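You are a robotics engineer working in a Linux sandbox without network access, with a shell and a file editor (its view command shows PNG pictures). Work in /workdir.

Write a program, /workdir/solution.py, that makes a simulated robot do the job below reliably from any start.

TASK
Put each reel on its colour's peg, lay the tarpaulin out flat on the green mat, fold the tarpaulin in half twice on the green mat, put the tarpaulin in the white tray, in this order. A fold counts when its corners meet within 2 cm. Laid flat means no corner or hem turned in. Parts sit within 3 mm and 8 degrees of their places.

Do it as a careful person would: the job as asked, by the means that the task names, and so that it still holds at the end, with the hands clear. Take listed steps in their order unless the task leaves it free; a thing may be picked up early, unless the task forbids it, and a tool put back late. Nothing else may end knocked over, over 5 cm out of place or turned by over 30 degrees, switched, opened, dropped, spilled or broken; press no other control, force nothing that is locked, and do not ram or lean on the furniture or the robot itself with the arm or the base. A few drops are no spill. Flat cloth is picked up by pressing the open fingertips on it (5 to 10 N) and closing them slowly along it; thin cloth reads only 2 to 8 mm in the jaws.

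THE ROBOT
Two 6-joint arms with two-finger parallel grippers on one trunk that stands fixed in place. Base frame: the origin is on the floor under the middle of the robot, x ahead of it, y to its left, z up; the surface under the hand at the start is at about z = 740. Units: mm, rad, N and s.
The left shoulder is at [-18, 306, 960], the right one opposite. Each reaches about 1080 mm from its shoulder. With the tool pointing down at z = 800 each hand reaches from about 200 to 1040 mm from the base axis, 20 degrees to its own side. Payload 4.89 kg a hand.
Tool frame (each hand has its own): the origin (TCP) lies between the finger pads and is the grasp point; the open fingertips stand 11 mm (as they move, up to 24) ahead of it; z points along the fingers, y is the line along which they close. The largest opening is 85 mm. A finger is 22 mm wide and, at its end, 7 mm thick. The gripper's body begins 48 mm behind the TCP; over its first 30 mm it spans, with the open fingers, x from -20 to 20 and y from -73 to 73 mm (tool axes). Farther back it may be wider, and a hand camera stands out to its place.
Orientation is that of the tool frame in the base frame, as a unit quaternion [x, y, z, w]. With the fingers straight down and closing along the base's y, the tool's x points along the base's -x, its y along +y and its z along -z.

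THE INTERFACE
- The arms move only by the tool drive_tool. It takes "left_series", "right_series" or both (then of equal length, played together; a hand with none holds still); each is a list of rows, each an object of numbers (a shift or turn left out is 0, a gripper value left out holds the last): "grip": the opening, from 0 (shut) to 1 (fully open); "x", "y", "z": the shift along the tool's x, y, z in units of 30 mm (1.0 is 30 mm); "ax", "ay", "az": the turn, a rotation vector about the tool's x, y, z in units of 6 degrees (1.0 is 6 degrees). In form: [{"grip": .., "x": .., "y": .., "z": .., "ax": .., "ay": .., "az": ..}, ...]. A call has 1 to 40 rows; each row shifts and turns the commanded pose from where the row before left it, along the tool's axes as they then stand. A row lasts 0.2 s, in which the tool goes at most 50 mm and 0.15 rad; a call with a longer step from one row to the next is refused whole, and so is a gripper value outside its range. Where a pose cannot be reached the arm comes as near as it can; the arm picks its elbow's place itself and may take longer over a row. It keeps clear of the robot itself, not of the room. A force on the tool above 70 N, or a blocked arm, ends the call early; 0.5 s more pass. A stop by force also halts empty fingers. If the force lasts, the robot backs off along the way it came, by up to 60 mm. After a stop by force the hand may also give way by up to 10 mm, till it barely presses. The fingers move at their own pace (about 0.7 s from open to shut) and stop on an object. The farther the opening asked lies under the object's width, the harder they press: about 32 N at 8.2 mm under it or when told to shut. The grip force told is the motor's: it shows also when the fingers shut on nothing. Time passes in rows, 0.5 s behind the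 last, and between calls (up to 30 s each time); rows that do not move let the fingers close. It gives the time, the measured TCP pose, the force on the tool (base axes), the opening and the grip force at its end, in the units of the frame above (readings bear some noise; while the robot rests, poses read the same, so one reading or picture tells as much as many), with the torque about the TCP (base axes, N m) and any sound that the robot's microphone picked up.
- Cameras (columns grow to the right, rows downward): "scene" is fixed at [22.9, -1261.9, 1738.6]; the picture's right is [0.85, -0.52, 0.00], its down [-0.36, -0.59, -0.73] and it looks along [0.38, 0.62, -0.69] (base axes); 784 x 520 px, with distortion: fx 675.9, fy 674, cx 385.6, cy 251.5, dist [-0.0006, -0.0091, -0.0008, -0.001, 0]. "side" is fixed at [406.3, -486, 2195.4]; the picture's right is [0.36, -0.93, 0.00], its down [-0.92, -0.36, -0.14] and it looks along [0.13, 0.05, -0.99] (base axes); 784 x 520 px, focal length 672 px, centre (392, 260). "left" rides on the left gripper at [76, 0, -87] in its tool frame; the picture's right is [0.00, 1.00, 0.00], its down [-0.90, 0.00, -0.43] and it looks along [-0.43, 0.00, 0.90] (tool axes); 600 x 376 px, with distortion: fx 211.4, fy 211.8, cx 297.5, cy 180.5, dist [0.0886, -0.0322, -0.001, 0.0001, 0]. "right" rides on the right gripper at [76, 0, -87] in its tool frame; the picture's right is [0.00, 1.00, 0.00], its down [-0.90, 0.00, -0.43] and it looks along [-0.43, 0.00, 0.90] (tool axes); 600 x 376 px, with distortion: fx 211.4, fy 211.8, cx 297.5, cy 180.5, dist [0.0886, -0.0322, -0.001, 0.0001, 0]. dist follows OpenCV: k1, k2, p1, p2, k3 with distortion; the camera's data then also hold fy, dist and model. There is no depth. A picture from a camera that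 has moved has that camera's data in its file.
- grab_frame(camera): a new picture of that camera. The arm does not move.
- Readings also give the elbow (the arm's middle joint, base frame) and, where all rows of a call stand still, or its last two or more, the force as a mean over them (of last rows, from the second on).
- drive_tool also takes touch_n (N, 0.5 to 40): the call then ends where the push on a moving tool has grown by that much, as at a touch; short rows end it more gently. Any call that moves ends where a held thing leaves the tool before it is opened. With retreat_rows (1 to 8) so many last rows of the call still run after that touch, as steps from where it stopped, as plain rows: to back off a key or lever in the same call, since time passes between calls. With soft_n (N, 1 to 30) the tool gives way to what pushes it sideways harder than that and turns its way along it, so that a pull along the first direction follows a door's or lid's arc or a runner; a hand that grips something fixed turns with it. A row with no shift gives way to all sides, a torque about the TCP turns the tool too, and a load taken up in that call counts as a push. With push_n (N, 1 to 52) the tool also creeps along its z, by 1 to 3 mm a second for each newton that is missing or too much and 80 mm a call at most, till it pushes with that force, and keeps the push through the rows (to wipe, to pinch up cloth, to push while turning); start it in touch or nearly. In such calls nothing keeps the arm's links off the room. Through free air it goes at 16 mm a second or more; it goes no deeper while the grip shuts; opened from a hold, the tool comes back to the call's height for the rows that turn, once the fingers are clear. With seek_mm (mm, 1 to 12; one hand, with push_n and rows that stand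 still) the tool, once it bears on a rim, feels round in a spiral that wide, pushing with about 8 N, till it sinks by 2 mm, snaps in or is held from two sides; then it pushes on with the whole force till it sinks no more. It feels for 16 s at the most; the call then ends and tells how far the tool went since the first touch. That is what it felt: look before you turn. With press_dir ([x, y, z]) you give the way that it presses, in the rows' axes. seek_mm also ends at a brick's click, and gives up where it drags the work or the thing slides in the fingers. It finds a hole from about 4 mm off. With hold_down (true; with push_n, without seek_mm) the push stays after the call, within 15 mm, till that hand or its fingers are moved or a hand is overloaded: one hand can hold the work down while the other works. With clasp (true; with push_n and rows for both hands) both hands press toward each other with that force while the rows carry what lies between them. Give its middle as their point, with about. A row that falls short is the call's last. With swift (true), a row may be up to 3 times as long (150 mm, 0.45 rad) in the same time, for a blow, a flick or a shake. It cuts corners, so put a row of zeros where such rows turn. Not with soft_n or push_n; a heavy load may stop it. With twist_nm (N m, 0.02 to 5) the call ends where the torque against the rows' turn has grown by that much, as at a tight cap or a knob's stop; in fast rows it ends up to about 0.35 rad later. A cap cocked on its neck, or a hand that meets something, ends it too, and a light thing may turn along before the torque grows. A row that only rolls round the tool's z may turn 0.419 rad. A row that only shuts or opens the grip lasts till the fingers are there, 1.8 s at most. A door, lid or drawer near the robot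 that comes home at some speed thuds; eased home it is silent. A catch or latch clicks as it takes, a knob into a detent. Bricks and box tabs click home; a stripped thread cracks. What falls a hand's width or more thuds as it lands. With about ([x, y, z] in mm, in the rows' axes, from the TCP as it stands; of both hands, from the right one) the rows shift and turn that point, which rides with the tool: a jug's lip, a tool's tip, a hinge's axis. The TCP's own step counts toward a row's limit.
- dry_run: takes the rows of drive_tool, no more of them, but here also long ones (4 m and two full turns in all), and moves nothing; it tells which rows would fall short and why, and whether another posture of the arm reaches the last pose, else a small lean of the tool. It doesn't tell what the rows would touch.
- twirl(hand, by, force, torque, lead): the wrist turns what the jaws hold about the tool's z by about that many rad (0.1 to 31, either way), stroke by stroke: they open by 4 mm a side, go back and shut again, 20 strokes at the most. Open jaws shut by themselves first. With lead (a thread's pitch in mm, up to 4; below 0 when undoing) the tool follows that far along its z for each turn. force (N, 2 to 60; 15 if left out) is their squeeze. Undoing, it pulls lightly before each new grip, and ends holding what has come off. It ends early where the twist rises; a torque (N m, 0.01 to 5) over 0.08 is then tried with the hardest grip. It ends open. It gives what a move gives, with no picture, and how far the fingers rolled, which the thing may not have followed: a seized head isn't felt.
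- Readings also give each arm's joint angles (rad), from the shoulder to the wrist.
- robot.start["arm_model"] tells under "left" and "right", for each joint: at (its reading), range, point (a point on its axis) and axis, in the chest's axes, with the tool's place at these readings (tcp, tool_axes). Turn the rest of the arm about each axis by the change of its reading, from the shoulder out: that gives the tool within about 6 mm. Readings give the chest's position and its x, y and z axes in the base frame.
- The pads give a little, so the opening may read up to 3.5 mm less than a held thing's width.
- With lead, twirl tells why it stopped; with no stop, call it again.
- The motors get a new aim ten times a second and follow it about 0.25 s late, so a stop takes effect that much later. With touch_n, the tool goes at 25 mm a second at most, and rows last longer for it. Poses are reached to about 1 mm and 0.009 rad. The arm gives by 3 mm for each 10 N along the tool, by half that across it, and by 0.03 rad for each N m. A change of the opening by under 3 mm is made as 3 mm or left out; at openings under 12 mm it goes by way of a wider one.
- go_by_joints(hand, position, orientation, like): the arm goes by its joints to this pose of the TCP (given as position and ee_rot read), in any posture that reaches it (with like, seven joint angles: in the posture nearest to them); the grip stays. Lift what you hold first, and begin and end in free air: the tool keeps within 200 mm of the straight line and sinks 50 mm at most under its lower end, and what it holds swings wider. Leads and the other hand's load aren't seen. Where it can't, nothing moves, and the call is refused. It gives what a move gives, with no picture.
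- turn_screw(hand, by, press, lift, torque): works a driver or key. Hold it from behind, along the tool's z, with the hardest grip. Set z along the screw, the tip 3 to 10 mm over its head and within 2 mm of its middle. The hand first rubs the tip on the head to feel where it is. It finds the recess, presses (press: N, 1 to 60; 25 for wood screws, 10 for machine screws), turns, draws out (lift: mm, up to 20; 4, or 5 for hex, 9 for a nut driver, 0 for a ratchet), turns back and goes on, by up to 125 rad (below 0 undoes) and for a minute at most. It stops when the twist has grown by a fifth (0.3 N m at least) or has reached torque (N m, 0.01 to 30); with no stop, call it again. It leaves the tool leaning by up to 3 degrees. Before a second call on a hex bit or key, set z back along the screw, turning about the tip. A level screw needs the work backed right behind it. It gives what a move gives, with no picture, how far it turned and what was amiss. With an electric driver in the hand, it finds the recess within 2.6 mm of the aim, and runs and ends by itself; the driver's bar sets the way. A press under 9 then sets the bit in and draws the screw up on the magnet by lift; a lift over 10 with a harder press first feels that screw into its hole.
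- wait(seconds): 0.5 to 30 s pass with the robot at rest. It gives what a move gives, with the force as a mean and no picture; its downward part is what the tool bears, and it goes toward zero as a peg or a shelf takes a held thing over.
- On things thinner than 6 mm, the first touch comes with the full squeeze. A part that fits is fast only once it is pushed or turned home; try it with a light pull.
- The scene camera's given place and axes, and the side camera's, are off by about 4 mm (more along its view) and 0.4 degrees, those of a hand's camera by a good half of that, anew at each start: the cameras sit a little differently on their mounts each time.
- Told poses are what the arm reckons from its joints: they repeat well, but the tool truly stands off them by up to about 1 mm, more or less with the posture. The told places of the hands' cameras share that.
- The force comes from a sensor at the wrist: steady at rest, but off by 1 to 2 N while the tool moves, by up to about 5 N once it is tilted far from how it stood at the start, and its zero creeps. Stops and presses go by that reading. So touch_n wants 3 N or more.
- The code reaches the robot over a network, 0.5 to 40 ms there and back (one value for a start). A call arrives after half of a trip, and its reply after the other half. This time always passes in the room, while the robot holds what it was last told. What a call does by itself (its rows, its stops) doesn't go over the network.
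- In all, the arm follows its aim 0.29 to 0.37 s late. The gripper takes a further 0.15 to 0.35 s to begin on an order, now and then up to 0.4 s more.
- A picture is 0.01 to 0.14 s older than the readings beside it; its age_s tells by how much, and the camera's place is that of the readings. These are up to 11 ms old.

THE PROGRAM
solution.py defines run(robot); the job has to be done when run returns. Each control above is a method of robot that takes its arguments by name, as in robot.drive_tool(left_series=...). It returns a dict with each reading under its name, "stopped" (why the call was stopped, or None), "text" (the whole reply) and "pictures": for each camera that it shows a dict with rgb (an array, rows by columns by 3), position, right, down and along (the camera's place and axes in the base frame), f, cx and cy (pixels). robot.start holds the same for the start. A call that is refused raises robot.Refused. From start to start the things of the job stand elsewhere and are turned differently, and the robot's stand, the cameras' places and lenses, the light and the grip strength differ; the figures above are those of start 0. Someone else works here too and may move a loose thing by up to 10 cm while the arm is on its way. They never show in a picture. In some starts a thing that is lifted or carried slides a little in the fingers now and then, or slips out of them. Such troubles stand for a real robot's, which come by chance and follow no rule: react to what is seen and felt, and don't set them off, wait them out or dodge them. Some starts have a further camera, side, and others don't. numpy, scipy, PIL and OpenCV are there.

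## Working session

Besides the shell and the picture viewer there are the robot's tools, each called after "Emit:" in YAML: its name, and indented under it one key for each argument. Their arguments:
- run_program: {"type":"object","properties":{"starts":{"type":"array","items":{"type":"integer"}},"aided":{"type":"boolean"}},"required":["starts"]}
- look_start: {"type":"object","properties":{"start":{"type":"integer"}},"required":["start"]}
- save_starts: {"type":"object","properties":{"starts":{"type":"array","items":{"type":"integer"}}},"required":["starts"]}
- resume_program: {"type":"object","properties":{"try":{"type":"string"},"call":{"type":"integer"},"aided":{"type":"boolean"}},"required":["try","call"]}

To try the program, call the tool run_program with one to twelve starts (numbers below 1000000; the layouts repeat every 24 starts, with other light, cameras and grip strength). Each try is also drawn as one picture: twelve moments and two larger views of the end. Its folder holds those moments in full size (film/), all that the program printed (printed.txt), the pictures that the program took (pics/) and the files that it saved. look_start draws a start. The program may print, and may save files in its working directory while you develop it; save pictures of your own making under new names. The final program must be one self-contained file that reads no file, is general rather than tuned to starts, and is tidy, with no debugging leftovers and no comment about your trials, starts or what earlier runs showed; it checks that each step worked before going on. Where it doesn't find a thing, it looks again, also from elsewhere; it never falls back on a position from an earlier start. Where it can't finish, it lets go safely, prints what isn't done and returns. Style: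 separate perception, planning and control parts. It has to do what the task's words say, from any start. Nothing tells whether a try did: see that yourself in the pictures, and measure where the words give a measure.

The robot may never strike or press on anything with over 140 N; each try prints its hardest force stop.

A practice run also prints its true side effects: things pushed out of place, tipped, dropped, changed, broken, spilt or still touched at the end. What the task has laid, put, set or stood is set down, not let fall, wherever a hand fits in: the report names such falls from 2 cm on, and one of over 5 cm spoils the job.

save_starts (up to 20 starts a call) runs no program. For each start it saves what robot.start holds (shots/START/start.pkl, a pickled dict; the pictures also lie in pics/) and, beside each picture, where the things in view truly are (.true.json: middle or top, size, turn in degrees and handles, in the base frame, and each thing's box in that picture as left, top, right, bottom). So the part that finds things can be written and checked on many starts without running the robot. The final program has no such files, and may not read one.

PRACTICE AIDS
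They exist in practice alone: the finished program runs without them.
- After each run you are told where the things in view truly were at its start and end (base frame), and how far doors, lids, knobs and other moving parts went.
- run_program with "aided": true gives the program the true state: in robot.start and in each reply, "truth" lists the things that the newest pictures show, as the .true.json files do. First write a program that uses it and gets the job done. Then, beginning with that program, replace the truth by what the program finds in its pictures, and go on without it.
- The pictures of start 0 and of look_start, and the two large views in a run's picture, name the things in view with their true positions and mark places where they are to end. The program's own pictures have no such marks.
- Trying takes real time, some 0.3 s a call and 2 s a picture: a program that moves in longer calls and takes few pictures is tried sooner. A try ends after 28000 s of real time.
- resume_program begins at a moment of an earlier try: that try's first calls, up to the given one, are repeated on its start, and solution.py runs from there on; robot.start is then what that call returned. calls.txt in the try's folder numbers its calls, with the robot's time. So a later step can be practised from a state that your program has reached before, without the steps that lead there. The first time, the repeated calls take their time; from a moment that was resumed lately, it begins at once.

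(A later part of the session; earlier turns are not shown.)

```bash
cd /workdir && ls runs | tail -30 && cat runs/072_start2431/log.txt | head -150
```

```text
067_start974
067_start975
067_start976
067_start977
067_start979
068_start2424
068_start2425
068_start2426
068_start2427
068_start2428
068_start2429
068_start2430
068_start2431
068_start2432
068_start2433
068_start2434
068_start2435
069_start2431
070_start2431
071_start2431
072_start2425
072_start2426
072_start2427
072_start2428
072_start2430
072_start2431
072_start2432
072_start2433
072_start972
072_start979
LAYOUT 9 {'SECOND': -1, 'TWIST': 0.03, 'FALL_SHORT': (6.5, -1.0)} 09:18:00
  #1 t2.5 r4 6 rows {} ('r', [395.4, -185.6, 1040.2], [0.0, 0.1, 0.5], 85.0) 
  #2 t5.1 r7 9 rows {} ('l', [744.9, 181.4, 1125.0], [-0.1, 0.3, 0.0], 85.0) 
  #3 grab left
  #4 t10.4 r17 18 rows {} ('r', [567.6, -188.4, 837.2], [-0.4, -0.5, 0.5], 85.0) 
  #5 grab right
  #6 t13.6 r23 12 rows {} ('r', [667.8, -150.8, 836.8], [0.0, 0.1, 0.5], 85.0) 
  #7 grab right
  #8 t16.7 r28 12 rows {} ('r', [706.6, -101.7, 836.5], [-0.5, -0.3, -0.2], 85.0) 
  #9 grab right
  #10 t19.9 r36 12 rows {} ('r', [606.5, -141.5, 838.1], [0.2, -0.1, 0.0], 85.0) 
  #11 grab right
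CALIB right [-0.4  0.6 -6.3  1.4 -1.4 -0.9] {'black': array([ 641. , -218.9]), 'green': array([ 640.9, -169.8]), 'yellow': array([ 640.9, -120.8]), 'red': array([640.8, -71.8])}
  #12 t24.3 r43 18 rows {} ('r', [465.8, -350.9, 1040.7], [0.1, -0.2, 0.2], 85.0) 
  #13 t27.9 r49 15 rows {} ('l', [633.7, -143.0, 832.6], [0.4, 0.6, 0.4], 85.0) 
  #14 grab left
  #15 t31.1 r55 12 rows {} ('l', [714.0, -207.2, 835.0], [0.0, 0.1, 0.6], 85.0) 
  #16 grab left
  #17 t34.3 r60 12 rows {} ('l', [648.6, -147.5, 833.3], [0.2, 0.0, 0.5], 85.0) 
  #18 grab left
  #19 t37.4 r66 12 rows {} ('l', [565.4, -79.9, 833.0], [0.3, -0.4, 0.3], 85.0) 
  #20 grab left
CALIB left [ 2.6  1.2 -2.8  1.5  0.4  0.3] {'black': array([ 639.9, -217.9]), 'green': array([ 639.8, -168.9]), 'yellow': array([ 639.7, -119.9]), 'red': array([639.7, -70.9])}
SURVEY mat [[755. 188.] 0.0 [330. 410.]] limit 418 bay [[ 802.8 -144.2] 0.1 [240. 198.]] tray [[ 764.8 -144.2] 0.1 [330. 210.]] {'red': array([811.5,  41.9]), 'yellow': array([694.7, 185.6]), 'green': array([706.1, 117.4]), 'black': array([637.4,  97.4])}
  #21 t44.2 r76 30 rows {} ('l', [674.6, 163.0, 826.6], [-0.1, -0.2, 0.3], 85.0) 
  #22 grab left
TAKE left [640.1 101.1 771. ] 60.0 true [[641.0, 100.0, 755.0]]
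  #23 t45.4 r80 2 rows {} ('l', [640.9, 101.6, 817.7], [0.3, 0.6, 0.3], 50.4) 
  #24 t47.9 r82 4 rows {'touch_n': 8} ('l', [639.7, 101.0, 770.3], [-0.2, 0.3, 0.6], 50.4) 
  #25 t49.4 r84 1 rows {} ('l', [639.7, 101.0, 770.4], [0.0, 0.0, 0.8], 21.3) 
  #26 t50.6 r86 1 rows {} ('l', [639.7, 101.0, 770.4], [0.2, 0.1, 0.7], 50.4) 
  #27 t51.9 r88 3 rows {} ('l', [639.7, 101.4, 817.8], [0.2, 0.2, 0.1], 50.4) 
PRINT The black reel: the fingers missed it.
  #28 t54.4 r90 9 rows {} ('l', [740.7, 58.7, 1124.9], [0.1, 0.2, 0.5], 85.0) 
  #29 grab left
  #30 t57.7 r97 12 rows {} ('l', [662.0, 94.8, 826.0], [0.1, 0.1, 0.3], 85.0) 
  #31 grab left
TAKE left [663.4  20.  771. ] 90.0 true [[664.0, 19.0, 755.0]]
  #32 t58.9 r99 2 rows {} ('l', [663.2, 19.5, 817.6], [0.2, 0.4, 0.8], 50.4) 
  #33 t61.4 r102 4 rows {'touch_n': 8} ('l', [664.0, 19.9, 771.6], [0.3, 0.6, 0.7], 50.4) 
  #34 t63.5 r105 1 rows {} ('l', [664.0, 19.9, 771.5], [0.3, 0.4, 0.5], 28.7) 
  #35 t64.7 r107 3 rows {} ('l', [663.2, 19.8, 818.3], [-0.1, 0.2, 0.0], 28.7) 
  #36 t67.3 r112 10 rows {} ('l', [640.5, -142.6, 817.5], [0.2, 0.2, 0.1], 28.7) 
  #37 grab left
  #38 t68.8 r116 4 rows {} ('l', [639.0, -217.4, 817.2], [-0.1, 0.5, 0.3], 28.7) 
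  #39 t69.9 r118 1 rows {} ('l', [639.4, -218.1, 817.9], [0.1, 0.5, 0.3], 28.7) 
  #40 t72.8 r122 10 rows {'touch_n': 4} ('l', [640.1, -217.4, 774.6], [0.5, 0.0, 1.1], 28.7) STOP stopped in row 10 (left hand): the force on the tool changed by as much as was asked; the commanded pose now lies on the row's line, as far along as t
SEAT True [ 639.4 -217.7  774. ] [0.7 0.3 0.6]
  #41 t74.0 r125 1 rows {} ('l', [639.2, -217.9, 774.4], [-0.1, 0.3, 0.8], 38.1) 
  #42 t75.2 r126 3 rows {} ('l', [639.3, -217.9, 826.9], [0.1, 0.3, 0.2], 38.1) 
  #43 grab left
  #44 t78.3 r131 12 rows {} ('l', [706.5, 196.9, 825.8], [-0.1, 0.0, 0.6], 85.0) 
  #45 grab left
TAKE left [708.4 121.1 771. ] 90.0 true [[709.0, 120.0, 755.0]]
  #46 t79.5 r134 2 rows {} ('l', [707.9, 121.7, 817.3], [0.1, 0.4, 0.3], 50.4) 
  #47 t81.9 r137 4 rows {'touch_n': 8} ('l', [708.9, 120.9, 770.8], [-0.2, 0.3, 0.9], 50.4) 
  #48 t83.8 r139 1 rows {} ('l', [708.9, 120.9, 770.9], [0.1, 0.3, 0.9], 28.7) 
  #49 t85.0 r142 3 rows {} ('l', [708.0, 121.0, 817.9], [0.0, 0.3, -0.1], 28.7) 
  #50 t88.1 r147 12 rows {} ('l', [639.2, -92.7, 818.7], [0.2, 0.6, 0.3], 28.7) 
  #51 grab left
  #52 t89.6 r151 4 rows {} ('l', [639.7, -168.9, 818.4], [0.4, -0.1, 0.0], 28.7) 
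  #53 t90.5 r153 1 rows {} ('l', [639.9, -168.7, 818.5], [0.3, 0.4, 0.1], 28.7) 
  #54 t93.3 r158 10 rows {'touch_n': 4} ('l', [640.0, -168.7, 773.6], [0.4, 0.5, 1.0], 28.7) STOP stopped in row 10 (left hand): the force on the tool changed by as much as was asked; the commanded pose now lies on the row's line, as far along as t
SEAT True [ 639.7 -168.9  774. ] [ 0.3  0.2 -0.4]
  #55 t94.3 r159 1 rows {} ('l', [639.9, -168.7, 773.6], [-0.1, 0.4, 0.3], 37.4) 
  #56 t95.6 r161 3 rows {} ('l', [639.9, -168.9, 827.4], [0.0, 0.0, 0.1], 37.4) 
  #57 grab left
  #58 t98.7 r166 12 rows {} ('l', [697.4, 268.8, 827.2], [0.1, 0.0, 0.6], 85.0) 
  #59 grab left
TAKE left [696.6 189.1 771. ] 90.0 true [[698.0, 188.0, 755.0]]
  #60 t100.1 r169 3 rows {} ('l', [696.9, 188.1, 817.4], [0.1, 0.5, 0.3], 50.4) 
  #61 t102.6 r171 4 rows {'touch_n': 8} ('l', [696.9, 189.4, 770.7], [0.0, 0.2, 0.7], 50.4) 
  #62 t104.7 r175 1 rows {} ('l', [696.9, 189.4, 770.8], [0.1, -0.1, 0.7], 28.7) 
  #63 t105.9 r177 3 rows {} ('l', [696.4, 189.6, 818.1], [-0.1, 0.2, 0.1], 28.7) 
  #64 t109.5 r182 15 rows {} ('l', [640.3, -45.2, 817.7], [0.1, 0.5, 0.1], 28.7) 
  #65 grab left
  #66 t111.0 r187 4 rows {} ('l', [639.3, -120.6, 817.9], [-0.1, 0.3, 0.2], 28.7) 
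  #67 t111.9 r188 1 rows {} ('l', [639.5, -120.3, 817.9], [0.2, 0.4, 0.1], 28.7) 
  #68 t114.7 r193 10 rows {'touch_n': 4} ('l', [639.9, -119.4, 773.8], [0.2, 0.4, 1.2], 28.7) STOP stopped in row 10 (left hand): the force on the tool changed by as much as was asked; the commanded pose now lies on the row's line, as far along as t
SEAT True [ 639.3 -119.9  774. ] [ 0.6  0.5 -0.2]
  #69 t116.0 r194 1 rows {} ('l', [639.9, -119.4, 773.8], [0.4, 0.4, 0.5], 38.1) 
  #70 t117.2 r197 3 rows {} ('l', [639.9, -119.3, 827.5], [0.0, 0.2, 0.1], 38.1) 
  #71 grab left
  #72 t119.7 r201 9 rows {} ('l', [813.6, 121.2, 823.9], [0.2, -0.3, 0.0], 84.7) 
  #73 grab left
TAKE left [812.9  47.  771. ] 90.0 true [[814.0, 46.0, 755.0]]
  #74 t120.9 r203 2 rows {} ('l', [812.3, 46.7, 818.7], [0.0, 0.3, -0.1], 50.0) 
  #75 t123.5 r206 4 rows {'touch_n': 8} ('l', [812.5, 47.1, 771.2], [0.2, 0.3, 0.4], 50.0) 
  #76 t125.6 r209 1 rows {} ('l', [812.5, 47.1, 771.3], [0.4, 0.3, 0.5], 28.7) 
  #77 t126.8 r211 3 rows {} ('l', [813.2, 47.3, 817.3], [0.1, 0.2, -0.2], 28.7) 
  #78 t129.4 r215 10 rows {} ('l', [639.8, 3.6, 817.8], [0.1, 0.3, -0.1], 28.7) 
  #79 grab left
  #80 t130.9 r218 4 rows {} ('l', [638.6, -70.2, 817.6], [0.3, 0.5, 0.1], 28.7) 
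  #81 t131.8 r221 1 rows {} ('l', [639.1, -70.9, 817.5], [0.0, 0.6, 0.3], 28.7) 
  #82 t134.7 r227 10 rows {'touch_n': 4} ('l', [639.8, -70.7, 774.1], [0.4, 0.6, 0.9], 28.7) STOP stopped in row 10 (left hand): the force on the tool changed by as much as was asked; the commanded pose now lies on the row's line, as far along as t
SEAT True [639.3 -70.7 774. ] [0.5 0.  0.1]
  #83 t135.9 r230 1 rows {} ('l', [639.8, -70.6, 774.1], [-0.1, 0.4, 0.6], 37.4) 
  #84 t137.2 r231 3 rows {} ('l', [639.1, -71.0, 826.3], [-0.1, 0.6, -0.1], 37.4) 
  #85 grab left
  #86 t140.8 r236 15 rows {} ('l', [741.5, 351.8, 1137.5], [0.1, -0.2, 0.2], 85.0) 
  #87 grab left
SLIDE {'left': (array([940. , 422.3]), array([637.6,  41.9]))} [[743.  187.9] 0.0 [270. 360.]]
  #88 t144.7 r243 12 rows {} ('l', [940.1, 422.7, 830.2], [-0.5, -0.2, 0.5], 42.0) 
  #89 t146.0 r245 3 rows {} ('l', [939.8, 422.0, 772.6], [0.0, -0.2, -0.1], 42.0) 
  #90 t147.4 r250 4 rows {'push_n': 5.0} ('l', [939.8, 423.4, 765.4], [0.0, 0.1, 2.0], 42.0) 
  #91 t148.9 r260 4 rows {'push_n': 5.0} ('l', [940.3, 423.8, 765.2], [-0.6, -0.8, 3.8], 42.3) 
PRESS 42.0 5.0 {'l': (array([-0.6, -0.8,  3.8]), array([-112.,   55.,   12.]), np.float64(1.3), 0)}
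  #92 t150.6 r272 39 rows {'push_n': 5.0} ('l', [943.2, 403.4, 765.2], [-3.4, 5.0, 2.3], 42.7) STOP stopped in row 6 (left hand): the force on the tool passed its limit at 96 N (the readings are from after the stop); the commanded pose is now the mea
  #93 t151.8 r276 3 rows {} ('l', [942.9, 403.1, 825.3], [0.0, 0.0, -0.1], 42.0) 
  #94 t154.8 r280 12 rows {} ('l', [744.8, 186.5, 1049.0], [0.2, 0.0, 0.2], 85.0) 
  #95 grab left
  #96 t157.5 r284 9 rows {} ('l', [618.2, 449.0, 1046.0], [0.7, -0.3, 0.3], 85.0) 
  #97 grab left
SHEET 0 [[796.6 455.8] -0.6 [351.2 162.3]] exp [[743.  187.9] 0.0 [270. 360.]] [[622, 377], [968, 372], [976, 537], [620, 537]]
TARP f0 [[993, 638, 739], [636, 646, 736], [623, 377, 744], [977, 372, 741]] top 747.0 open 1.0 {} MAX 0
SLIDE {'left': (array([654.5, 410.2]), array([742.4,  34.3]))} [[695.4 175.9] 89.9 [351.2 162.3]]
  #98 t160.4 r289 6 rows {} ('l', [655.4, 409.6, 828.0], [-0.1, 0.4, 0.3], 42.0) 
  #99 t161.6 r291 3 rows {} ('l', [654.4, 411.1, 771.9], [0.2, -0.2, 0.8], 42.0) 
  #100 t163.1 r295 4 rows {'push_n': 5.0} ('l', [654.6, 411.1, 765.7], [-0.1, 0.2, 1.5], 42.0) 
  #101 t164.5 r300 4 rows {'push_n': 5.0} ('l', [654.7, 411.2, 765.4], [-0.9, 0.5, 5.2], 42.0) 
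PRESS 42.0 5.0 {'l': (array([-0.9,  0.5,  5.2]), array([160., -32., -10.]), np.float64(1.0), -2)}
  #102 t172.5 r359 36 rows {'push_n': 5.0} ('l', [742.8, 33.8, 765.9], [-1.3, 0.3, 4.3], 42.0) 
  #103 t173.8 r365 3 rows {} ('l', [742.1, 33.6, 824.5], [0.3, 0.1, 0.2], 42.0) 
  #104 t176.8 r370 12 rows {} ('l', [719.5, 175.7, 927.2], [0.1, -0.2, 0.2], 85.0) 
  #105 grab left
  #106 t178.2 r373 3 rows {} ('l', [694.4, 197.8, 1002.7], [0.3, 0.3, 0.1], 85.0) 
  #107 grab left
  #108 t179.4 r375 2 rows {} ('l', [675.1, 199.8, 1057.0], [0.5, 0.3, 0.1], 85.0) 
  #109 grab left
SHEET 0 [[674.6 199.6] 80.9 [354.8 246.9]] exp [[695.4 175.9] 89.9 [351.2 162.3]] [[764, 1], [827, 347], [566, 404], [542, 46]]
TARP f0 [[570, 407, 741], [536, 56, 699], [766, 1, 745], [831, 348, 743]] top 746.0 open 1.0 {} MAX 0
SLIDE {'left': (array([578.8, 182.6]), array([518.5, 195.3])), 'right': (array([760.8, 139.8]), array([821.1, 127. ]))} [[674.6 199.6] 80.9 [270. 360.]]
  #110 t184.0 r382 18 rows {} ('l', [577.2, 183.4, 828.8], [0.3, 0.4, 0.1], 42.3) ('r', [759.2, 140.4, 830.4], [-0.3, -0.5, 0.3], 42.0) 
  #111 t185.3 r385 3 rows {} ('l', [578.9, 182.5, 771.1], [0.2, 0.2, 0.5], 42.3) ('r', [761.4, 139.7, 773.2], [-0.4, -0.4, 0.5], 42.0) 
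  #112 t186.7 r391 4 rows {'push_n': 5.0} ('l', [579.2, 182.4, 765.4], [0.3, 0.0, 2.1], 42.3) ('r', [761.6, 140.9, 767.3], [-0.6, -0.6, 2.7], 42.3) 
  #113 t188.2 r398 4 rows {'push_n': 5.0} ('l', [579.2, 182.2, 765.2], [-0.2, -0.1, 5.3], 42.3) ('r', [761.9, 141.0, 767.3], [-0.9, -0.7, 4.2], 42.3) 
PRESS 42.0 5.0 {'l': (array([-0.2, -0.1,  5.3]), array([-100.,    6.,  -50.]), np.float64(0.8), 2), 'r': (array([-0.9, -0.7,  4.2]), array([52.,  2., -0.]), np.float64(3.4), -3)}
  #114 t189.6 r407 4 rows {'push_n': 5.0} ('l', [518.3, 196.1, 761.5], [0.2, -0.2, 0.4], 42.3) ('r', [820.3, 127.1, 765.9], [-3.3, 0.0, 4.9], 42.7) 
  #115 t190.9 r411 3 rows {} ('l', [518.2, 196.3, 826.4], [0.3, 0.0, 0.0], 42.3) ('r', [821.2, 127.1, 823.5], [-0.2, -0.5, 0.1], 42.0) 
  #116 t195.4 r418 15 rows {} ('r', [393.1, -181.6, 1040.8], [0.1, -0.2, 0.4], 85.0) 
  #117 t198.4 r423 12 rows {} ('l', [648.3, 200.1, 1197.5], [0.0, 0.2, 0.0], 85.0) 
  #118 grab left
SHEET 0 [[650.6 205.2] 82.9 [350.4 222.1]] exp [[674.6 199.6] 80.9 [270. 360.]] [[735, 11], [783, 354], [543, 406], [541, 50]]
TARP f0 [[545, 412, 719], [546, 64, 672], [738, 12, 744], [788, 356, 743]] top 748.0 open 0.86 {} MAX 0
SLIDE {'left': (array([569.2, 187.4]), array([496.4, 202.8])), 'right': (array([726.5, 149.8]), array([799.2, 134.4]))} [[650.6 205.2] 82.9 [270. 360.]]
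  #119 t203.1 r430 15 rows {} ('l', [569.6, 187.9, 827.9], [0.2, 0.2, 0.4], 42.3) ('r', [725.8, 148.6, 830.8], [0.2, -0.5, -0.2], 42.0) 
  #120 t204.4 r432 3 rows {} ('l', [569.4, 187.8, 772.4], [0.0, 0.1, 0.3], 42.3) ('r', [726.9, 149.8, 773.4], [-0.1, -0.4, 0.3], 42.0) 
  #121 t205.8 r436 4 rows {'push_n': 5.0} ('l', [569.3, 187.9, 765.2], [0.0, 0.3, 0.4], 42.3) ('r', [726.7, 151.2, 767.2], [0.2, -0.1, 2.9], 42.0) 
  #122 t207.2 r442 4 rows {'push_n': 5.0} ('l', [569.3, 187.8, 763.3], [-0.8, 0.3, 5.6], 42.7) ('r', [726.8, 151.4, 767.1], [-0.2, -0.5, 4.5], 42.0) 
PRESS 42.0 5.0 {'l': (array([-0.8,  0.3,  5.6]), array([  5.,  40., -20.]), np.float64(-1.0), -2), 'r': (array([-0.2, -0.5,  4.5]), array([-40.,  -5.,   8.]), np.float64(3.2), -2)}
```

```bash
cd /workdir && wc -l dev/src/* && cat dev/src/e_job.py
```

```text
   162 dev/src/a_head.py
   393 dev/src/b_perception.py
   627 dev/src/c_planning.py
   318 dev/src/d_control.py
   486 dev/src/e_job.py
    93 dev/src/z_harness.py
  2079 total
# ======================================================================
# The job
# ======================================================================

FLAT = 10.0
EVEN = 18.0
MET = 4.5
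SURPLUS = 7.5
LOOSE_OVERHANG = 7.0
SECOND = 1
SIZE_TOLERANCE = 25.0


class Job:
    """The steps of the job, each checked before the next begins."""

    def __init__(self, robot):
        self.rig = Rig(robot)
        self.space = self.hands = self.tray = self.pegs = self.tarp = self.sheet = self.edge = None
        self.open_side = self.lower_shift = None
        self.reels = {}
        self.vain_places = {colour: [] for colour in COLOURS}
        self.seated = set()
        self.tried, self.nudged = [], []
        self.folds_done = 0

    def steps(self):
        return ([('finding the mat, the tray and the reels', self.survey)]
                + [(f'the {colour} reel on its peg', lambda colour=colour: self.put_on_peg(colour))
                   for colour in COLOURS]
                + [('laying the tarpaulin out', self.lay_out), ('the first fold', self.fold),
                   ('the second fold', self.fold_again), ('the tarpaulin in the tray', self.stow)])

    # ---- looking

    def search(self, find, point, height, what, yaw=None):
        """Look down at point, and then from places around it, till find(view) gives something."""
        mat = self.space.mat
        yaw = mat.angle if yaw is None else yaw
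        for a, b, rise in ((0, 0, 1.0), (-60, 40, 1.15), (60, -60, 1.15), (0, -140, 1.3), (-120, 0, 1.3)):
            spot = at_height(point + a * mat.u + b * mat.v, MAT_Z)
            view = self.rig.look(self.hands, spot, rise * height, yaw, ahead=0.19 * height)
            found = None if view is None else find(view)
            if found is not None:
                return found
        raise Failed(f'{what} was not found')

    def survey(self):
        start = self.rig.robot.start
        views = [View(camera, picture) for camera, picture in start['pictures'].items()]
        found = find_mat(views) or find_mat(views + [self.rig.view(camera) for camera in start['pictures']])
        if not found:
            raise Failed('the mat was not found')
        self.space = self.rig.space = Workspace(start, *found)
        self.hands = self.space.hands_near(self.space.mat.centre)

        def overview(view):
            found = find_mat([view])
            pegs = found and find_pegs(view, found[0].grown(330))
            tray = pegs and find_tray(view, pegs)
            return (view, found, pegs, tray) if tray else None

        self.rig.make_room({self.hands[0]: [self.rig.pose(self.hands[0])]}, 400)
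        view, found, self.pegs, self.tray = self.search(overview, self.space.mat.centre, 470, 'the tray')
        self.space = self.rig.space = Workspace(start, *found)
        self.tarp = found[1]
        self.note_reels(view, self.space.mat.grown(120))
        for hand in self.hands[::-1]:
            if not self.calibrate(hand):
                self.locate_tray()
                self.calibrate(hand)

    def locate_tray(self):
        near = self.tray.outline.at(-70, 0)

        def tray_and_pegs(view):
            pegs = find_pegs(view, Rect(near, self.space.mat.angle, (600, 500)))
            tray = pegs and find_tray(view, pegs)
            return (tray, pegs) if tray else None

        self.tray, self.pegs = self.search(tray_and_pegs, near, 340, 'the tray')

    def note_reels(self, view, area):
        for colour in set(COLOURS) - self.seated:
            place = find_reel(view, area, colour, self.pegs, self.vain_places[colour])
            if place is not None:
                self.reels[colour] = place

    def calibrate(self, hand):
        """Learn how the hand's camera sits on its mount, from the pegs' discs seen from four sides."""
        facing = bearing(self.tray.outline.centre - self.space.arms[hand].base)
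        sightings = []
        for yaw in facing + np.radians([135, 45, -45, -135]):
            view = self.rig.look([hand], min(self.pegs.values(), key=heading(yaw).dot), 175, yaw)
            for colour in COLOURS if view else ():
                disc = find_round_top(view, at_height(self.pegs[colour], TRAY_FLOOR_Z), colour, DISC_RADIUS, 20)
                if disc:
                    sightings.append((view, colour, *disc))
        fit = fit_mount(sightings)
        if fit:
            self.rig.mounts[hand] = fit[0]
            self.note_pegs(fit[1])
        return bool(fit)

    def note_pegs(self, found):
        """Move the pegs to the places found, and the tray and the other pegs along with them."""
        if found:
            shift = np.mean([place - self.pegs[colour] for colour, place in found.items()], 0)
            self.pegs = {colour: found.get(colour, peg + shift) for colour, peg in self.pegs.items()}
            self.tray = tray_beside(self.pegs, self.tray.outline.u)

    # ---- the reels

    def put_on_peg(self, colour):
        for _ in range(14):
            try:
                if colour not in self.reels and not self.look_for_reel(colour):
                    if self.sits_on_peg(colour):
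                        break
                    self.reels[colour] = self.pegs[colour]
                square, upright = self.inspect_reel(colour)
                plan = upright and self.reel_plan(colour)
                if plan:
                    self.carry_reel(colour, plan)
                    break
                self.rescue(colour, square, upright)
            except Failed as failure:
                print(f'The {colour} reel: {failure}.')
                self.reels.pop(colour, None)
                for hand in filter(self.rig.holds_reel, HANDS):
                    self.rig.set_down(hand)
                self.rig.rise(HANDS)
        else:
            raise Failed(f'the {colour} reel could not be put on its peg')
        self.seated.add(colour)
        self.reels.pop(colour, None)

    def look_for_reel(self, colour):
        """Search the table from high up; returns whether the reel is seen, which it is not on or against its peg."""
        mat = self.space.mat

        def reel_in(view):
            self.note_reels(view, Rect(mat.at(60, -90), mat.angle, (520, 900)))
            return self.reels.get(colour)

        try:
            self.search(reel_in, mat.at(0, -130), 470, 'it')
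        except Failed:
            self.vain_places[colour].clear()
        return colour in self.reels

    def sits_on_peg(self, colour):
        """Whether the reel is seen on its peg from both ends of the row."""
        peg = at_height(self.pegs[colour], TRAY_FLOOR_Z)
        views = (self.rig.look(self.hands, peg, 175, self.tray.outline.angle + quarter, ahead=100)
                 for quarter in (-math.pi / 2, math.pi / 2))
        return all(view and reel_is_seated(view, peg, colour) for view in views)

    def reel_plan(self, colour):
        """The plan for taking the reel straight to its peg, or None."""
        if self.tray.outline.margin(self.reels[colour]) > 0:
            return None
        others = [place for name, place in self.reels.items() if name != colour]
        return plan_reel(self.space, self.hands, self.reels[colour], self.pegs[colour], others, self.tray)

    def inspect_reel(self, colour):
        """Look at the reel from close by; returns the square that it covers, and whether it stands upright."""
        for _ in range(3):
            guess, plan = at_height(self.reels[colour], MAT_Z + REEL_HEIGHT), self.reel_plan(colour)
            hands = [plan.hand] if plan else self.space.hands_near(guess)
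            yaw = plan.yaw if plan else bearing(guess - self.space.arms[hands[0]].base)
            view = self.rig.look(hands, guess, 145, yaw)
            if view is None:
                raise Failed('no hand gets near it')
            if self.tray.outline.margin(guess) > -40:
                others = {name: peg for name, peg in self.pegs.items() if name != colour}
                self.note_pegs(find_near_pegs(view, others, self.seated))
            del self.reels[colour]
            self.note_reels(view, Rect(guess, 0.0, (280, 280)))
            square, upright = find_near_reel(view, guess, colour, self.pegs, self.seated)
            if square:
                self.reels[colour] = at_height(square.centre, MAT_Z + REEL_HEIGHT / 2)
                if upright or apart(square.centre, guess) < 12:
                    return square, upright
            if colour not in self.reels:
                break
        self.vain_places[colour].append(guess)
        raise Failed('it is no longer where it was seen')

    def rescue(self, colour, square, upright):
        """Bring a reel that is far off, in the tray or on its side to the middle of the mat, and stand it up."""
        rig = self.rig
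        columns = [(peg, REEL_RADIUS if name in self.seated else PEG_RADIUS) for name, peg in self.pegs.items()]
        columns += [(place, REEL_RADIUS + 3) for name, place in self.reels.items() if name != colour]
        plan = plan_rescue(self.space, self.hands, square, upright, columns, self.tray, self.tried)
        if (plan is None or plan.room < 0) and self.nudge(colour, square, columns):
            return
        if plan is None:
            # In a corner of the tray, only a slantwise grip is left; it takes the reel out as it is.
            upright, plan = True, plan_rescue(self.space, self.hands, square, True, columns, self.tray, self.tried)
        if plan is None:
            raise Failed('the fingers cannot get round it')
        hand, pose = plan.hand, rescue_pose(plan.place, plan.yaw, plan.lean)
        self.tried.append(plan.pick)
        rig.take_reel(hand, plan.pick, plan.opening, SHALLOW_GRIP)
        self.tried, self.nudged = [], []
        if not upright and not plan.lean:
            if rig.holds_reel_by_its_ends(hand):
                quarter = math.copysign(math.pi / 2, wrap(self.space.arms[hand].facing(pose) - plan.yaw))
                rig.set_down(hand, rescue_pose(plan.place, plan.yaw + quarter))
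                rig.take_reel(hand, pose)
            rig.travel({hand: Pose(at_height(pose.p, rig.pose(hand).p[2]), pose.R)})
            pose = rescue_pose(plan.place, plan.yaw, TIPPING_LEAN)
        rig.set_down(hand, pose)
        self.reels[colour] = plan.place

    def nudge(self, colour, square, columns):
        """Draw a hemmed-in reel to where there is more room, unless that was tried from here; returns whether."""
        plan = plan_nudge(self.space, self.hands, square, columns, self.tray)
        if plan is None or any(apart(place, square.centre) < 4 for place in self.nudged):
            return False
        self.nudged.append(square.centre)
        self.rig.slide(plan, opening=0.0)
        self.reels[colour] = plan.result.centre
        return True

    def carry_reel(self, colour, plan):
        rig = self.rig
        pick = reel_pose(self.reels[colour], plan.pick_axes)
        rig.take_reel(plan.hand, pick)
        try:
            self.seat(colour, plan)
        except Failed:
            if rig.holds_reel(plan.hand):
                rig.rise([plan.hand])
                rig.set_down(plan.hand, pick)
                self.locate_tray()
            raise

    def seat(self, colour, plan):
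        rig, peg = self.rig, at_height(self.pegs[colour], TRAY_FLOOR_Z)
        rig.travel({plan.hand: camera_over(peg, reel_pose(at_height(peg, REEL_CARRY_Z), plan.place_axes))})
        disc = find_round_top(rig.view(plan.hand), peg, colour, DISC_RADIUS, 20)
        if not disc:
            raise Failed('its peg is not where it was seen')
        peg = disc[0]
        self.note_pegs({colour: peg})
        if not rig.seat_reel(plan.hand, reel_pose(peg + REEL_HEIGHT / 2 * UP, plan.place_axes)):
            raise Failed('it did not go down over the peg')
        rig.grip([plan.hand], REEL_RELEASE)
        rig.rise([plan.hand])
        if not reel_is_seated(rig.view(plan.hand), peg, colour):
            raise Failed('it is not seen on its peg')

    # ---- the tarpaulin

    def measure(self, expected):
        """Look at the tarpaulin as a whole; while a part of it is hidden, look again from higher above the rest."""
        def sighting(view):
            sheet = find_sheet(view, expected, MAT_Z + 1.5 * 2 ** self.folds_done)
            return sheet and (sheet, view.project(sheet.rect.grown(8).corners() + MAT_Z * UP)[1].all())

        place = expected
        for spare in (0, 25, 60, 110, 170):
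            depth = np.ptp(self.space.mat.local(place.corners())[:, 0]) + spare
            self.sheet, whole = self.search(sighting, place.centre, 1.15 * depth + 85, 'the tarpaulin')
            if whole:
                return
            place = Rect(self.sheet.rect.centre, self.sheet.rect.angle, expected.size)
        raise Failed('the tarpaulin is not seen as a whole')

    def slide(self, plan):
        if not plan:
            raise Failed('the hands cannot reach the tarpaulin where they would have to')
        self.rig.slide(plan)
        self.measure(plan.result)

    def arrange(self):
        """Smooth and move the sheet till it lies flat on the mat where both hands can fold it; returns that plan."""
        mat = self.space.mat
        for _ in range(12):
            short = slack(self.sheet.corners, TARP_SIZE).max(1)
            on_mat = mat.margin(self.sheet.corners) > 2
            stretch = short.max() > FLAT and plan_stretch(self.space, self.sheet, TARP_SIZE, short.argmax())
            for fold in fold_plans(self.space, self.sheet) if on_mat and short.max() <= FLAT else ():
                if self.rig.reaches(fold.paths):
                    return fold
            place = not stretch and place_for_fold(self.space, self.sheet.rect)
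            self.slide(stretch or place and plan_pull(self.space, self.sheet.rect, place))
        raise Failed('it does not lie flat on the mat')

    def lay_out(self):
        mat = self.space.mat
        expected = Rect(self.tarp, mat.angle + math.pi / 2, TARP_SIZE)
        sheet = self.search(lambda view: find_sheet(view, expected, MAT_Z), mat.at(0, MAT_SIZE[1] / 2 - 40), 480,
                            'the tarpaulin')
        edge = sheet.corners[0] - sheet.corners[3]
        inward = left_of(unit(edge))
        rect = Rect((sheet.corners[0] + sheet.corners[3] + inward * TARP_SIZE[0]) / 2, bearing(inward), TARP_SIZE)
        place = place_for_fold(self.space, rect)
        self.slide(place and plan_pull(self.space, rect, place))
        self.arrange()

    def corner_gaps(self, plan):
        """How far apart the corners would come to lie, judged from the lifted fold; None if they are not seen."""
        rig = self.rig
        tips = {hand: at_height(rig.tips(hand), MAT_Z + 1) for hand in HANDS}
        along = unit(tips['left'] - tips['right'])
        spread = self.sheet.rect.size[1] / 2 - FOLD_OPENING / 2 - 0.8 * plan.track[0][1]
        gaps = []
        for hand, outward in zip(HANDS, (along, -along)):
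            view = rig.view(hand)
            corners = [find_corner(view, tips[hand] + 18 * outward + spread * side, unit(outward + side))
                       for side in (plan.direction, -plan.direction)]
            if any(corner is None for corner in corners):
                return None
            gaps.append([(corners[1] - corners[0]) @ along,
                         np.diff([abs((corner - tips[hand]) @ left_of(along)) for corner in corners])[0]])
        return np.array(gaps)

    def fold(self):
        rig = self.rig
        for _ in range(6):
            plan = self.arrange()
            if rig.pinch(plan):
                paths = rig.tent(plan)
                gaps = self.corner_gaps(plan) if paths else None
                if gaps is not None and np.linalg.norm(gaps, axis=1).max() < EVEN and rig.carry(paths):
                    rig.let_slip(HANDS, RELEASE_OPENING)
                    self.open_side, self.lower_shift = -plan.direction, lower_layer_shift(self.sheet, plan.direction)
                    return self.check_fold(plan.result)
                rig.put_back(plan)
            else:
                rig.unpinch(plan)
            self.measure(self.sheet.rect)
        raise Failed('the hands got no even hold of the tarpaulin')

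    def check_fold(self, expected):
        self.folds_done += 1
        self.measure(expected)
        self.check_shape(self.space.mat, 'on the mat')

    def check_shape(self, place, where):
        """The tarpaulin has to have the size that its folds give it, and to lie within place."""
        size = np.divide(TARP_SIZE, (self.folds_done, 2))
        if np.abs(np.sort(self.sheet.rect.size) - np.sort(size)).max() > SIZE_TOLERANCE:
            raise Failed(f'it does not lie neatly folded {where}')
        if place.margin(self.sheet.corners) < -15:
            raise Failed(f'it does not lie wholly {where}')

    def half_turn(self):
        self.slide(plan_half_turn(self.space, self.sheet.rect, unskewing_sense(self.sheet) if self.folds_done == 1 else SECOND))
        self.open_side = -self.open_side

    def loose_side(self):
        """1 if the loose corners lie on the left, seen from the table's edge, and -1 if on the right."""
        return 1 if self.open_side @ self.space.mat.v > 0 else -1

    def jut_out(self, flat, overhangs):
        """Slide the folded sheet, whose shape is that of flat, till its near hem juts out over the table's edge.

        A humped sheet looks shorter than it is, and one that juts out too far slides off the table.
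        """
        mat = self.space.mat
        lengths = np.linalg.norm(flat.corners[[0, 3]] - flat.corners[[1, 2]], axis=1)
        lengths = lengths.clip(TARP_SIZE[0] / self.folds_done - 4)
        room = (mat.size[1] - flat.rect.size[1]) / 2 - 18
        side = np.clip((40 - mat.at(-mat.size[0] / 2, 0)[1]) / mat.v[1], -room, room)
        if self.edge is None:
            self.edge = self.search(lambda view: find_table_edge(view, mat, side), mat.at(-mat.size[0] / 2, side), 300,
                                    "the table's edge")
        for _ in range(5):
            self.sheet = straightened(self.sheet, lengths)
            depths, along = self.edge.local(self.sheet.corners[[0, 3]]).T
            if np.all(abs(depths + overhangs) < 4.5) and abs(along.mean() - side) < 15:
                return Station(self.edge.at(-SCOOP_GAP, along.mean(), TABLE_Z + 5), self.edge.angle, SCOOP_LEAN)
            now = self.sheet.rect
            self.slide(plan_shift(self.space, [now, over_the_edge(self.sheet, self.edge, side, overhangs)],
                                  min(0.0, 70 - now.size[0] / 2)))
        raise Failed("its hem does not come to lie along the table's edge")

    def carry_by_hem(self, overhangs, plans):
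        """Take all layers of the near hem at the table's edge, and carry it by the first usable of plans(grasp)."""
        def usable(plan):
            paths = hem_paths(plan.grips, scoop(plan.grasp) + plan.stations)
            rig.make_room(paths)
            return rig.reaches(paths)

        rig = self.rig
        flat = self.sheet = sheet_facing(self.sheet, self.space.mat.u)
        for more in (0, 2.5, 5):
            grasp = self.jut_out(flat, overhangs + more)
            plan = next(filter(usable, plans(grasp)), None)
            if plan is None:
                raise Failed("the hands cannot reach the hem at the table's edge")
            if rig.take_hem(plan, 2 ** self.folds_done) and rig.carry(hem_paths(plan.grips, plan.stations)):
                return plan
            print('The fingers did not hold the whole hem.')
            rig.leave_hem(plan)
            self.measure(self.sheet.rect)
        raise Failed('the fingers got no hold of its hem')

    def fold_again(self):
        if self.lower_shift @ self.space.mat.u > 2:
            self.half_turn()
        side = self.loose_side()
        plan = self.carry_by_hem(np.full(2, OVERHANG),
                                 lambda grasp: second_fold_plans(self.space, self.sheet, grasp, side))
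        plan = self.match_corners(plan, side)
        self.rig.let_slip(plan.grips, HEM_RELEASE)
        end, size = plan.stations[-1], self.sheet.rect.size / (2, 1)
        middle = end.point + (flap(self.sheet, plan.grasp) - size[0] / 2) * heading(end.angle)
        self.check_fold(Rect(middle, end.angle, size))

    def match_corners(self, plan, side):
        """Lay the held hem down anew till its corner at side is over the one beneath it; returns the last plan."""
        missing = 0.0
        for _ in range(5):
            seen = self.corner_offset(plan, side)
            if seen is None:
                break
            offset, surplus = seen
            if length(offset + (missing, 0)) < MET and surplus > SURPLUS:
                # The hands are in place, yet the lower half is too long: the jaws hold less cloth than was meant.
                missing = surplus - offset[0]
            offset[0] += missing
            if length(offset) < MET:
                break
            plan = corrected(plan, *(0.6 * offset))
            if not self.rig.carry(hem_paths(plan.grips, plan.stations[-2:3:-1] + plan.stations[3:])):
                break
        return plan

    def corner_offset(self, plan, side):
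        """How far the held corner at side has to move ahead and to the left, and how much longer the lower half is.

        None where the camera of the hand that holds that corner has no steep view of it.
        """
        hand = 'left' if side > 0 else 'right'
        if plan.grips[hand].slant > 0.46:
            return None
        held, view = Rect(self.rig.tips(hand), plan.stations[-1].angle, (0, 0)), self.rig.view(hand)
        landing = held.at(flap(self.sheet, plan.grasp) + FALL_SHORT[0], side * (HEM_INSET + FALL_SHORT[1]), MAT_Z + 2)
        corner, crease = find_corner(view, landing, unit(held.u + side * held.v)), find_crease(view, held, side)
        if corner is None or crease is None:
            return None
        return held.local(corner) - held.local(landing), 2 * (held.local(corner)[0] - crease) - TARP_SIZE[0]

    def stow(self):
        self.locate_tray()
        bay, overhangs = self.tray.bay.facing(self.space.mat.u), np.full(2, OVERHANG)
        if both_reach(self.space, bay):
            self.half_turn()
            overhangs += np.array([LOOSE_OVERHANG, 0])[::self.loose_side()]
        plan = self.carry_by_hem(overhangs, lambda grasp: stow_plans(self.space, self.sheet, grasp, bay))
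        if len(plan.grips) == 2:
            self.rig.lay_hem(plan)
        else:
            self.rig.let_slip(plan.grips, HEM_RELEASE)
        self.measure(bay.grown(-10))
        self.check_shape(bay, 'in the tray')

    def let_go(self):
        """Set down whatever is held, and take both hands away."""
        if self.space is None:
            return
        for hand in HANDS:
            if 1.2 < self.rig.opening(hand) < REEL_RELEASE - 4:
                self.rig.set_down(hand)
        for hand in HANDS:
            self.rig.park(hand, [self.rig.pose(other_hand(hand))])


def run(robot):
    job = Job(robot)
    steps = job.steps()
    for number, (_, step) in enumerate(steps):
        try:
            step()
        except (Failed, robot.Refused) as failure:
            print(f'Stopped: {failure}.')
            print('Not done: ' + '; '.join(name for name, _ in steps[number:]) + '.')
            break
    else:
        print('Done.')
    job.let_go()
```

```bash
cd /workdir && sed -n 150,400p runs/072_start2431/log.txt | grep -E "SLIDE|SHEET|TARP|PRINT|STOP" | cut -c1-220; cat runs/072_start2431/printed.txt
```

```text
SHEET 0 [[627.8 210.9] 85.1 [351.5 175.2]] exp [[650.6 205.2] 82.9 [270. 360.]] [[695, 25], [734, 372], [542, 400], [540, 46]]
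TARP f0 [[554, 415, 666], [548, 68, 629], [699, 26, 744], [738, 374, 743]] top 747.0 open 0.69 {} MAX 0
SLIDE {'left': (array([564.2, 199.8]), array([468.7, 213.2])), 'right': (array([684.2, 178.7]), array([779.8, 165.3]))} [[627.8 210.9] 85.1 [270. 360.]]
SHEET 0 [[656.7 195.3] 87.7 [335.3 249.4]] exp [[627.8 210.9] 85.1 [270. 360.]] [[783, 10], [779, 360], [538, 366], [527, 45]]
TARP f0 [[539, 369, 711], [531, 39, 717], [787, 11, 745], [784, 363, 743]] top 758.0 open 0.96 {} MAX 0
SLIDE {'left': (array([757.4, 203.3]), array([815.9, 198.9])), 'right': (array([560.8, 217.9]), array([502.3, 222.2]))} [[656.7 195.3] 87.7 [270. 360.]]
SHEET 0 [[699.4 187.5] 90.6 [341.3 268.6]] exp [[656.7 195.3] 87.7 [270. 360.]] [[842, 8], [825, 359], [558, 357], [572, 27]]
TARP f0 [[564, 358, 741], [577, 28, 741], [846, 7, 745], [830, 360, 743]] top 756.0 open 0.97 {} MAX 0
SLIDE {'left': (array([809.8, 189.7]), array([858.5, 188.2])), 'right': (array([592.9, 196.2]), array([544.2, 197.7]))} [[699.4 187.5] 90.6 [270. 360.]]
SHEET 0 [[753.  186.1] 88.7 [347.  269.1]] exp [[699.4 187.5] 90.6 [270. 360.]] [[889, 4], [885, 352], [618, 367], [619, 21]]
TARP f0 [[623, 369, 743], [624, 22, 743], [892, 6, 745], [890, 352, 743]] top 750.0 open 1.0 {} MAX 0
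SLIDE {'left': (array([859.3, 182.7]), array([907.7, 179.7])), 'right': (array([642.1, 195.8]), array([593.8, 198.8]))} [[753.  186.1] 88.7 [270. 360.]]
SHEET 0 [[793.8 181.9] 90.5 [343.8 269.1]] exp [[753.  186.1] 88.7 [270. 360.]] [[936, 0], [921, 355], [653, 352], [665, 20]]
TARP f0 [[657, 353, 743], [669, 19, 743], [938, 1, 745], [924, 355, 743]] top 753.0 open 0.98 {} MAX 0
SLIDE {'left': (array([900. , 191.1]), array([948.5, 189.7])), 'right': (array([687.1, 188.7]), array([638.7, 190.2]))} [[793.8 181.9] 90.5 [270. 360.]]
SHEET 0 [[828. 185.] 88.0 [340.5 267.8]] exp [[793.8 181.9] 90.5 [270. 360.]] [[958, 1], [966, 355], [698, 355], [691, 28]]
TARP f0 [[703, 357, 743], [695, 29, 743], [961, 1, 743], [972, 357, 741]] top 753.0 open 0.98 {} MAX 0
SLIDE {'left': (array([929.3, 180.7]), array([978.3, 178.3])), 'right': (array([713.5, 191.5]), array([664.5, 193.9]))} [[828. 185.] 88.0 [270. 360.]]
SHEET 0 [[846.  185.4] 87.5 [342.3 266.8]] exp [[828. 185.] 88.0 [270. 360.]] [[974, 0], [984, 355], [718, 358], [708, 29]]
TARP f0 [[722, 360, 743], [711, 29, 743], [978, 1, 743], [991, 357, 741]] top 752.0 open 0.98 {} MAX 0
SLIDE {'left': (array([746.7, 189.8]), array([643.6, 176.2]))} [[743.  176.3] 90.1 [342.3 266.8]]
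SHEET 0 [[754.7 174.8] 88.0 [346.2 268.9]] exp [[743.  176.3] 90.1 [342.3 266.8]] [[886, -7], [892, 342], [625, 353], [616, 11]]
TARP f0 [[628, 354, 743], [619, 11, 743], [887, -7, 745], [896, 344, 743]] top 751.0 open 0.99 {} MAX 0
SLIDE {'left': (array([861.1, 173.1]), array([909.6, 170.5])), 'right': (array([644. , 184.5]), array([595.5, 187.1]))} [[754.7 174.8] 88.0 [270. 360.]]
SHEET 0 [[799.3 172.4] 87.3 [348.  268.4]] exp [[754.7 174.8] 88.0 [270. 360.]] [[928, -14], [938, 341], [672, 352], [659, 11]]
TARP f0 [[676, 353, 743], [663, 11, 743], [931, -12, 745], [944, 342, 741]] top 752.0 open 0.99 {} MAX 0
SLIDE {'left': (array([901., 170.]), array([949.7, 166.8])), 'right': (array([684.8, 183.8]), array([636.1, 187. ]))} [[799.3 172.4] 87.3 [270. 360.]]
SHEET 0 [[829.4 172.3] 86.8 [348.  267.5]] exp [[799.3 172.4] 87.3 [270. 360.]] [[955, -15], [970, 340], [703, 352], [689, 11]]
TARP f0 [[708, 353, 743], [693, 12, 743], [960, -15, 743], [976, 341, 741]] top 752.0 open 0.99 {} MAX 0
PRINT Stopped: it does not lie flat on the mat.
PRINT Not done: laying the tarpaulin out; the first fold; the second fold; the tarpaulin in the tray.
The black reel: the fingers missed it.
Stopped: it does not lie flat on the mat.
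Not done: laying the tarpaulin out; the first fold; the second fold; the tarpaulin in the tray.
```

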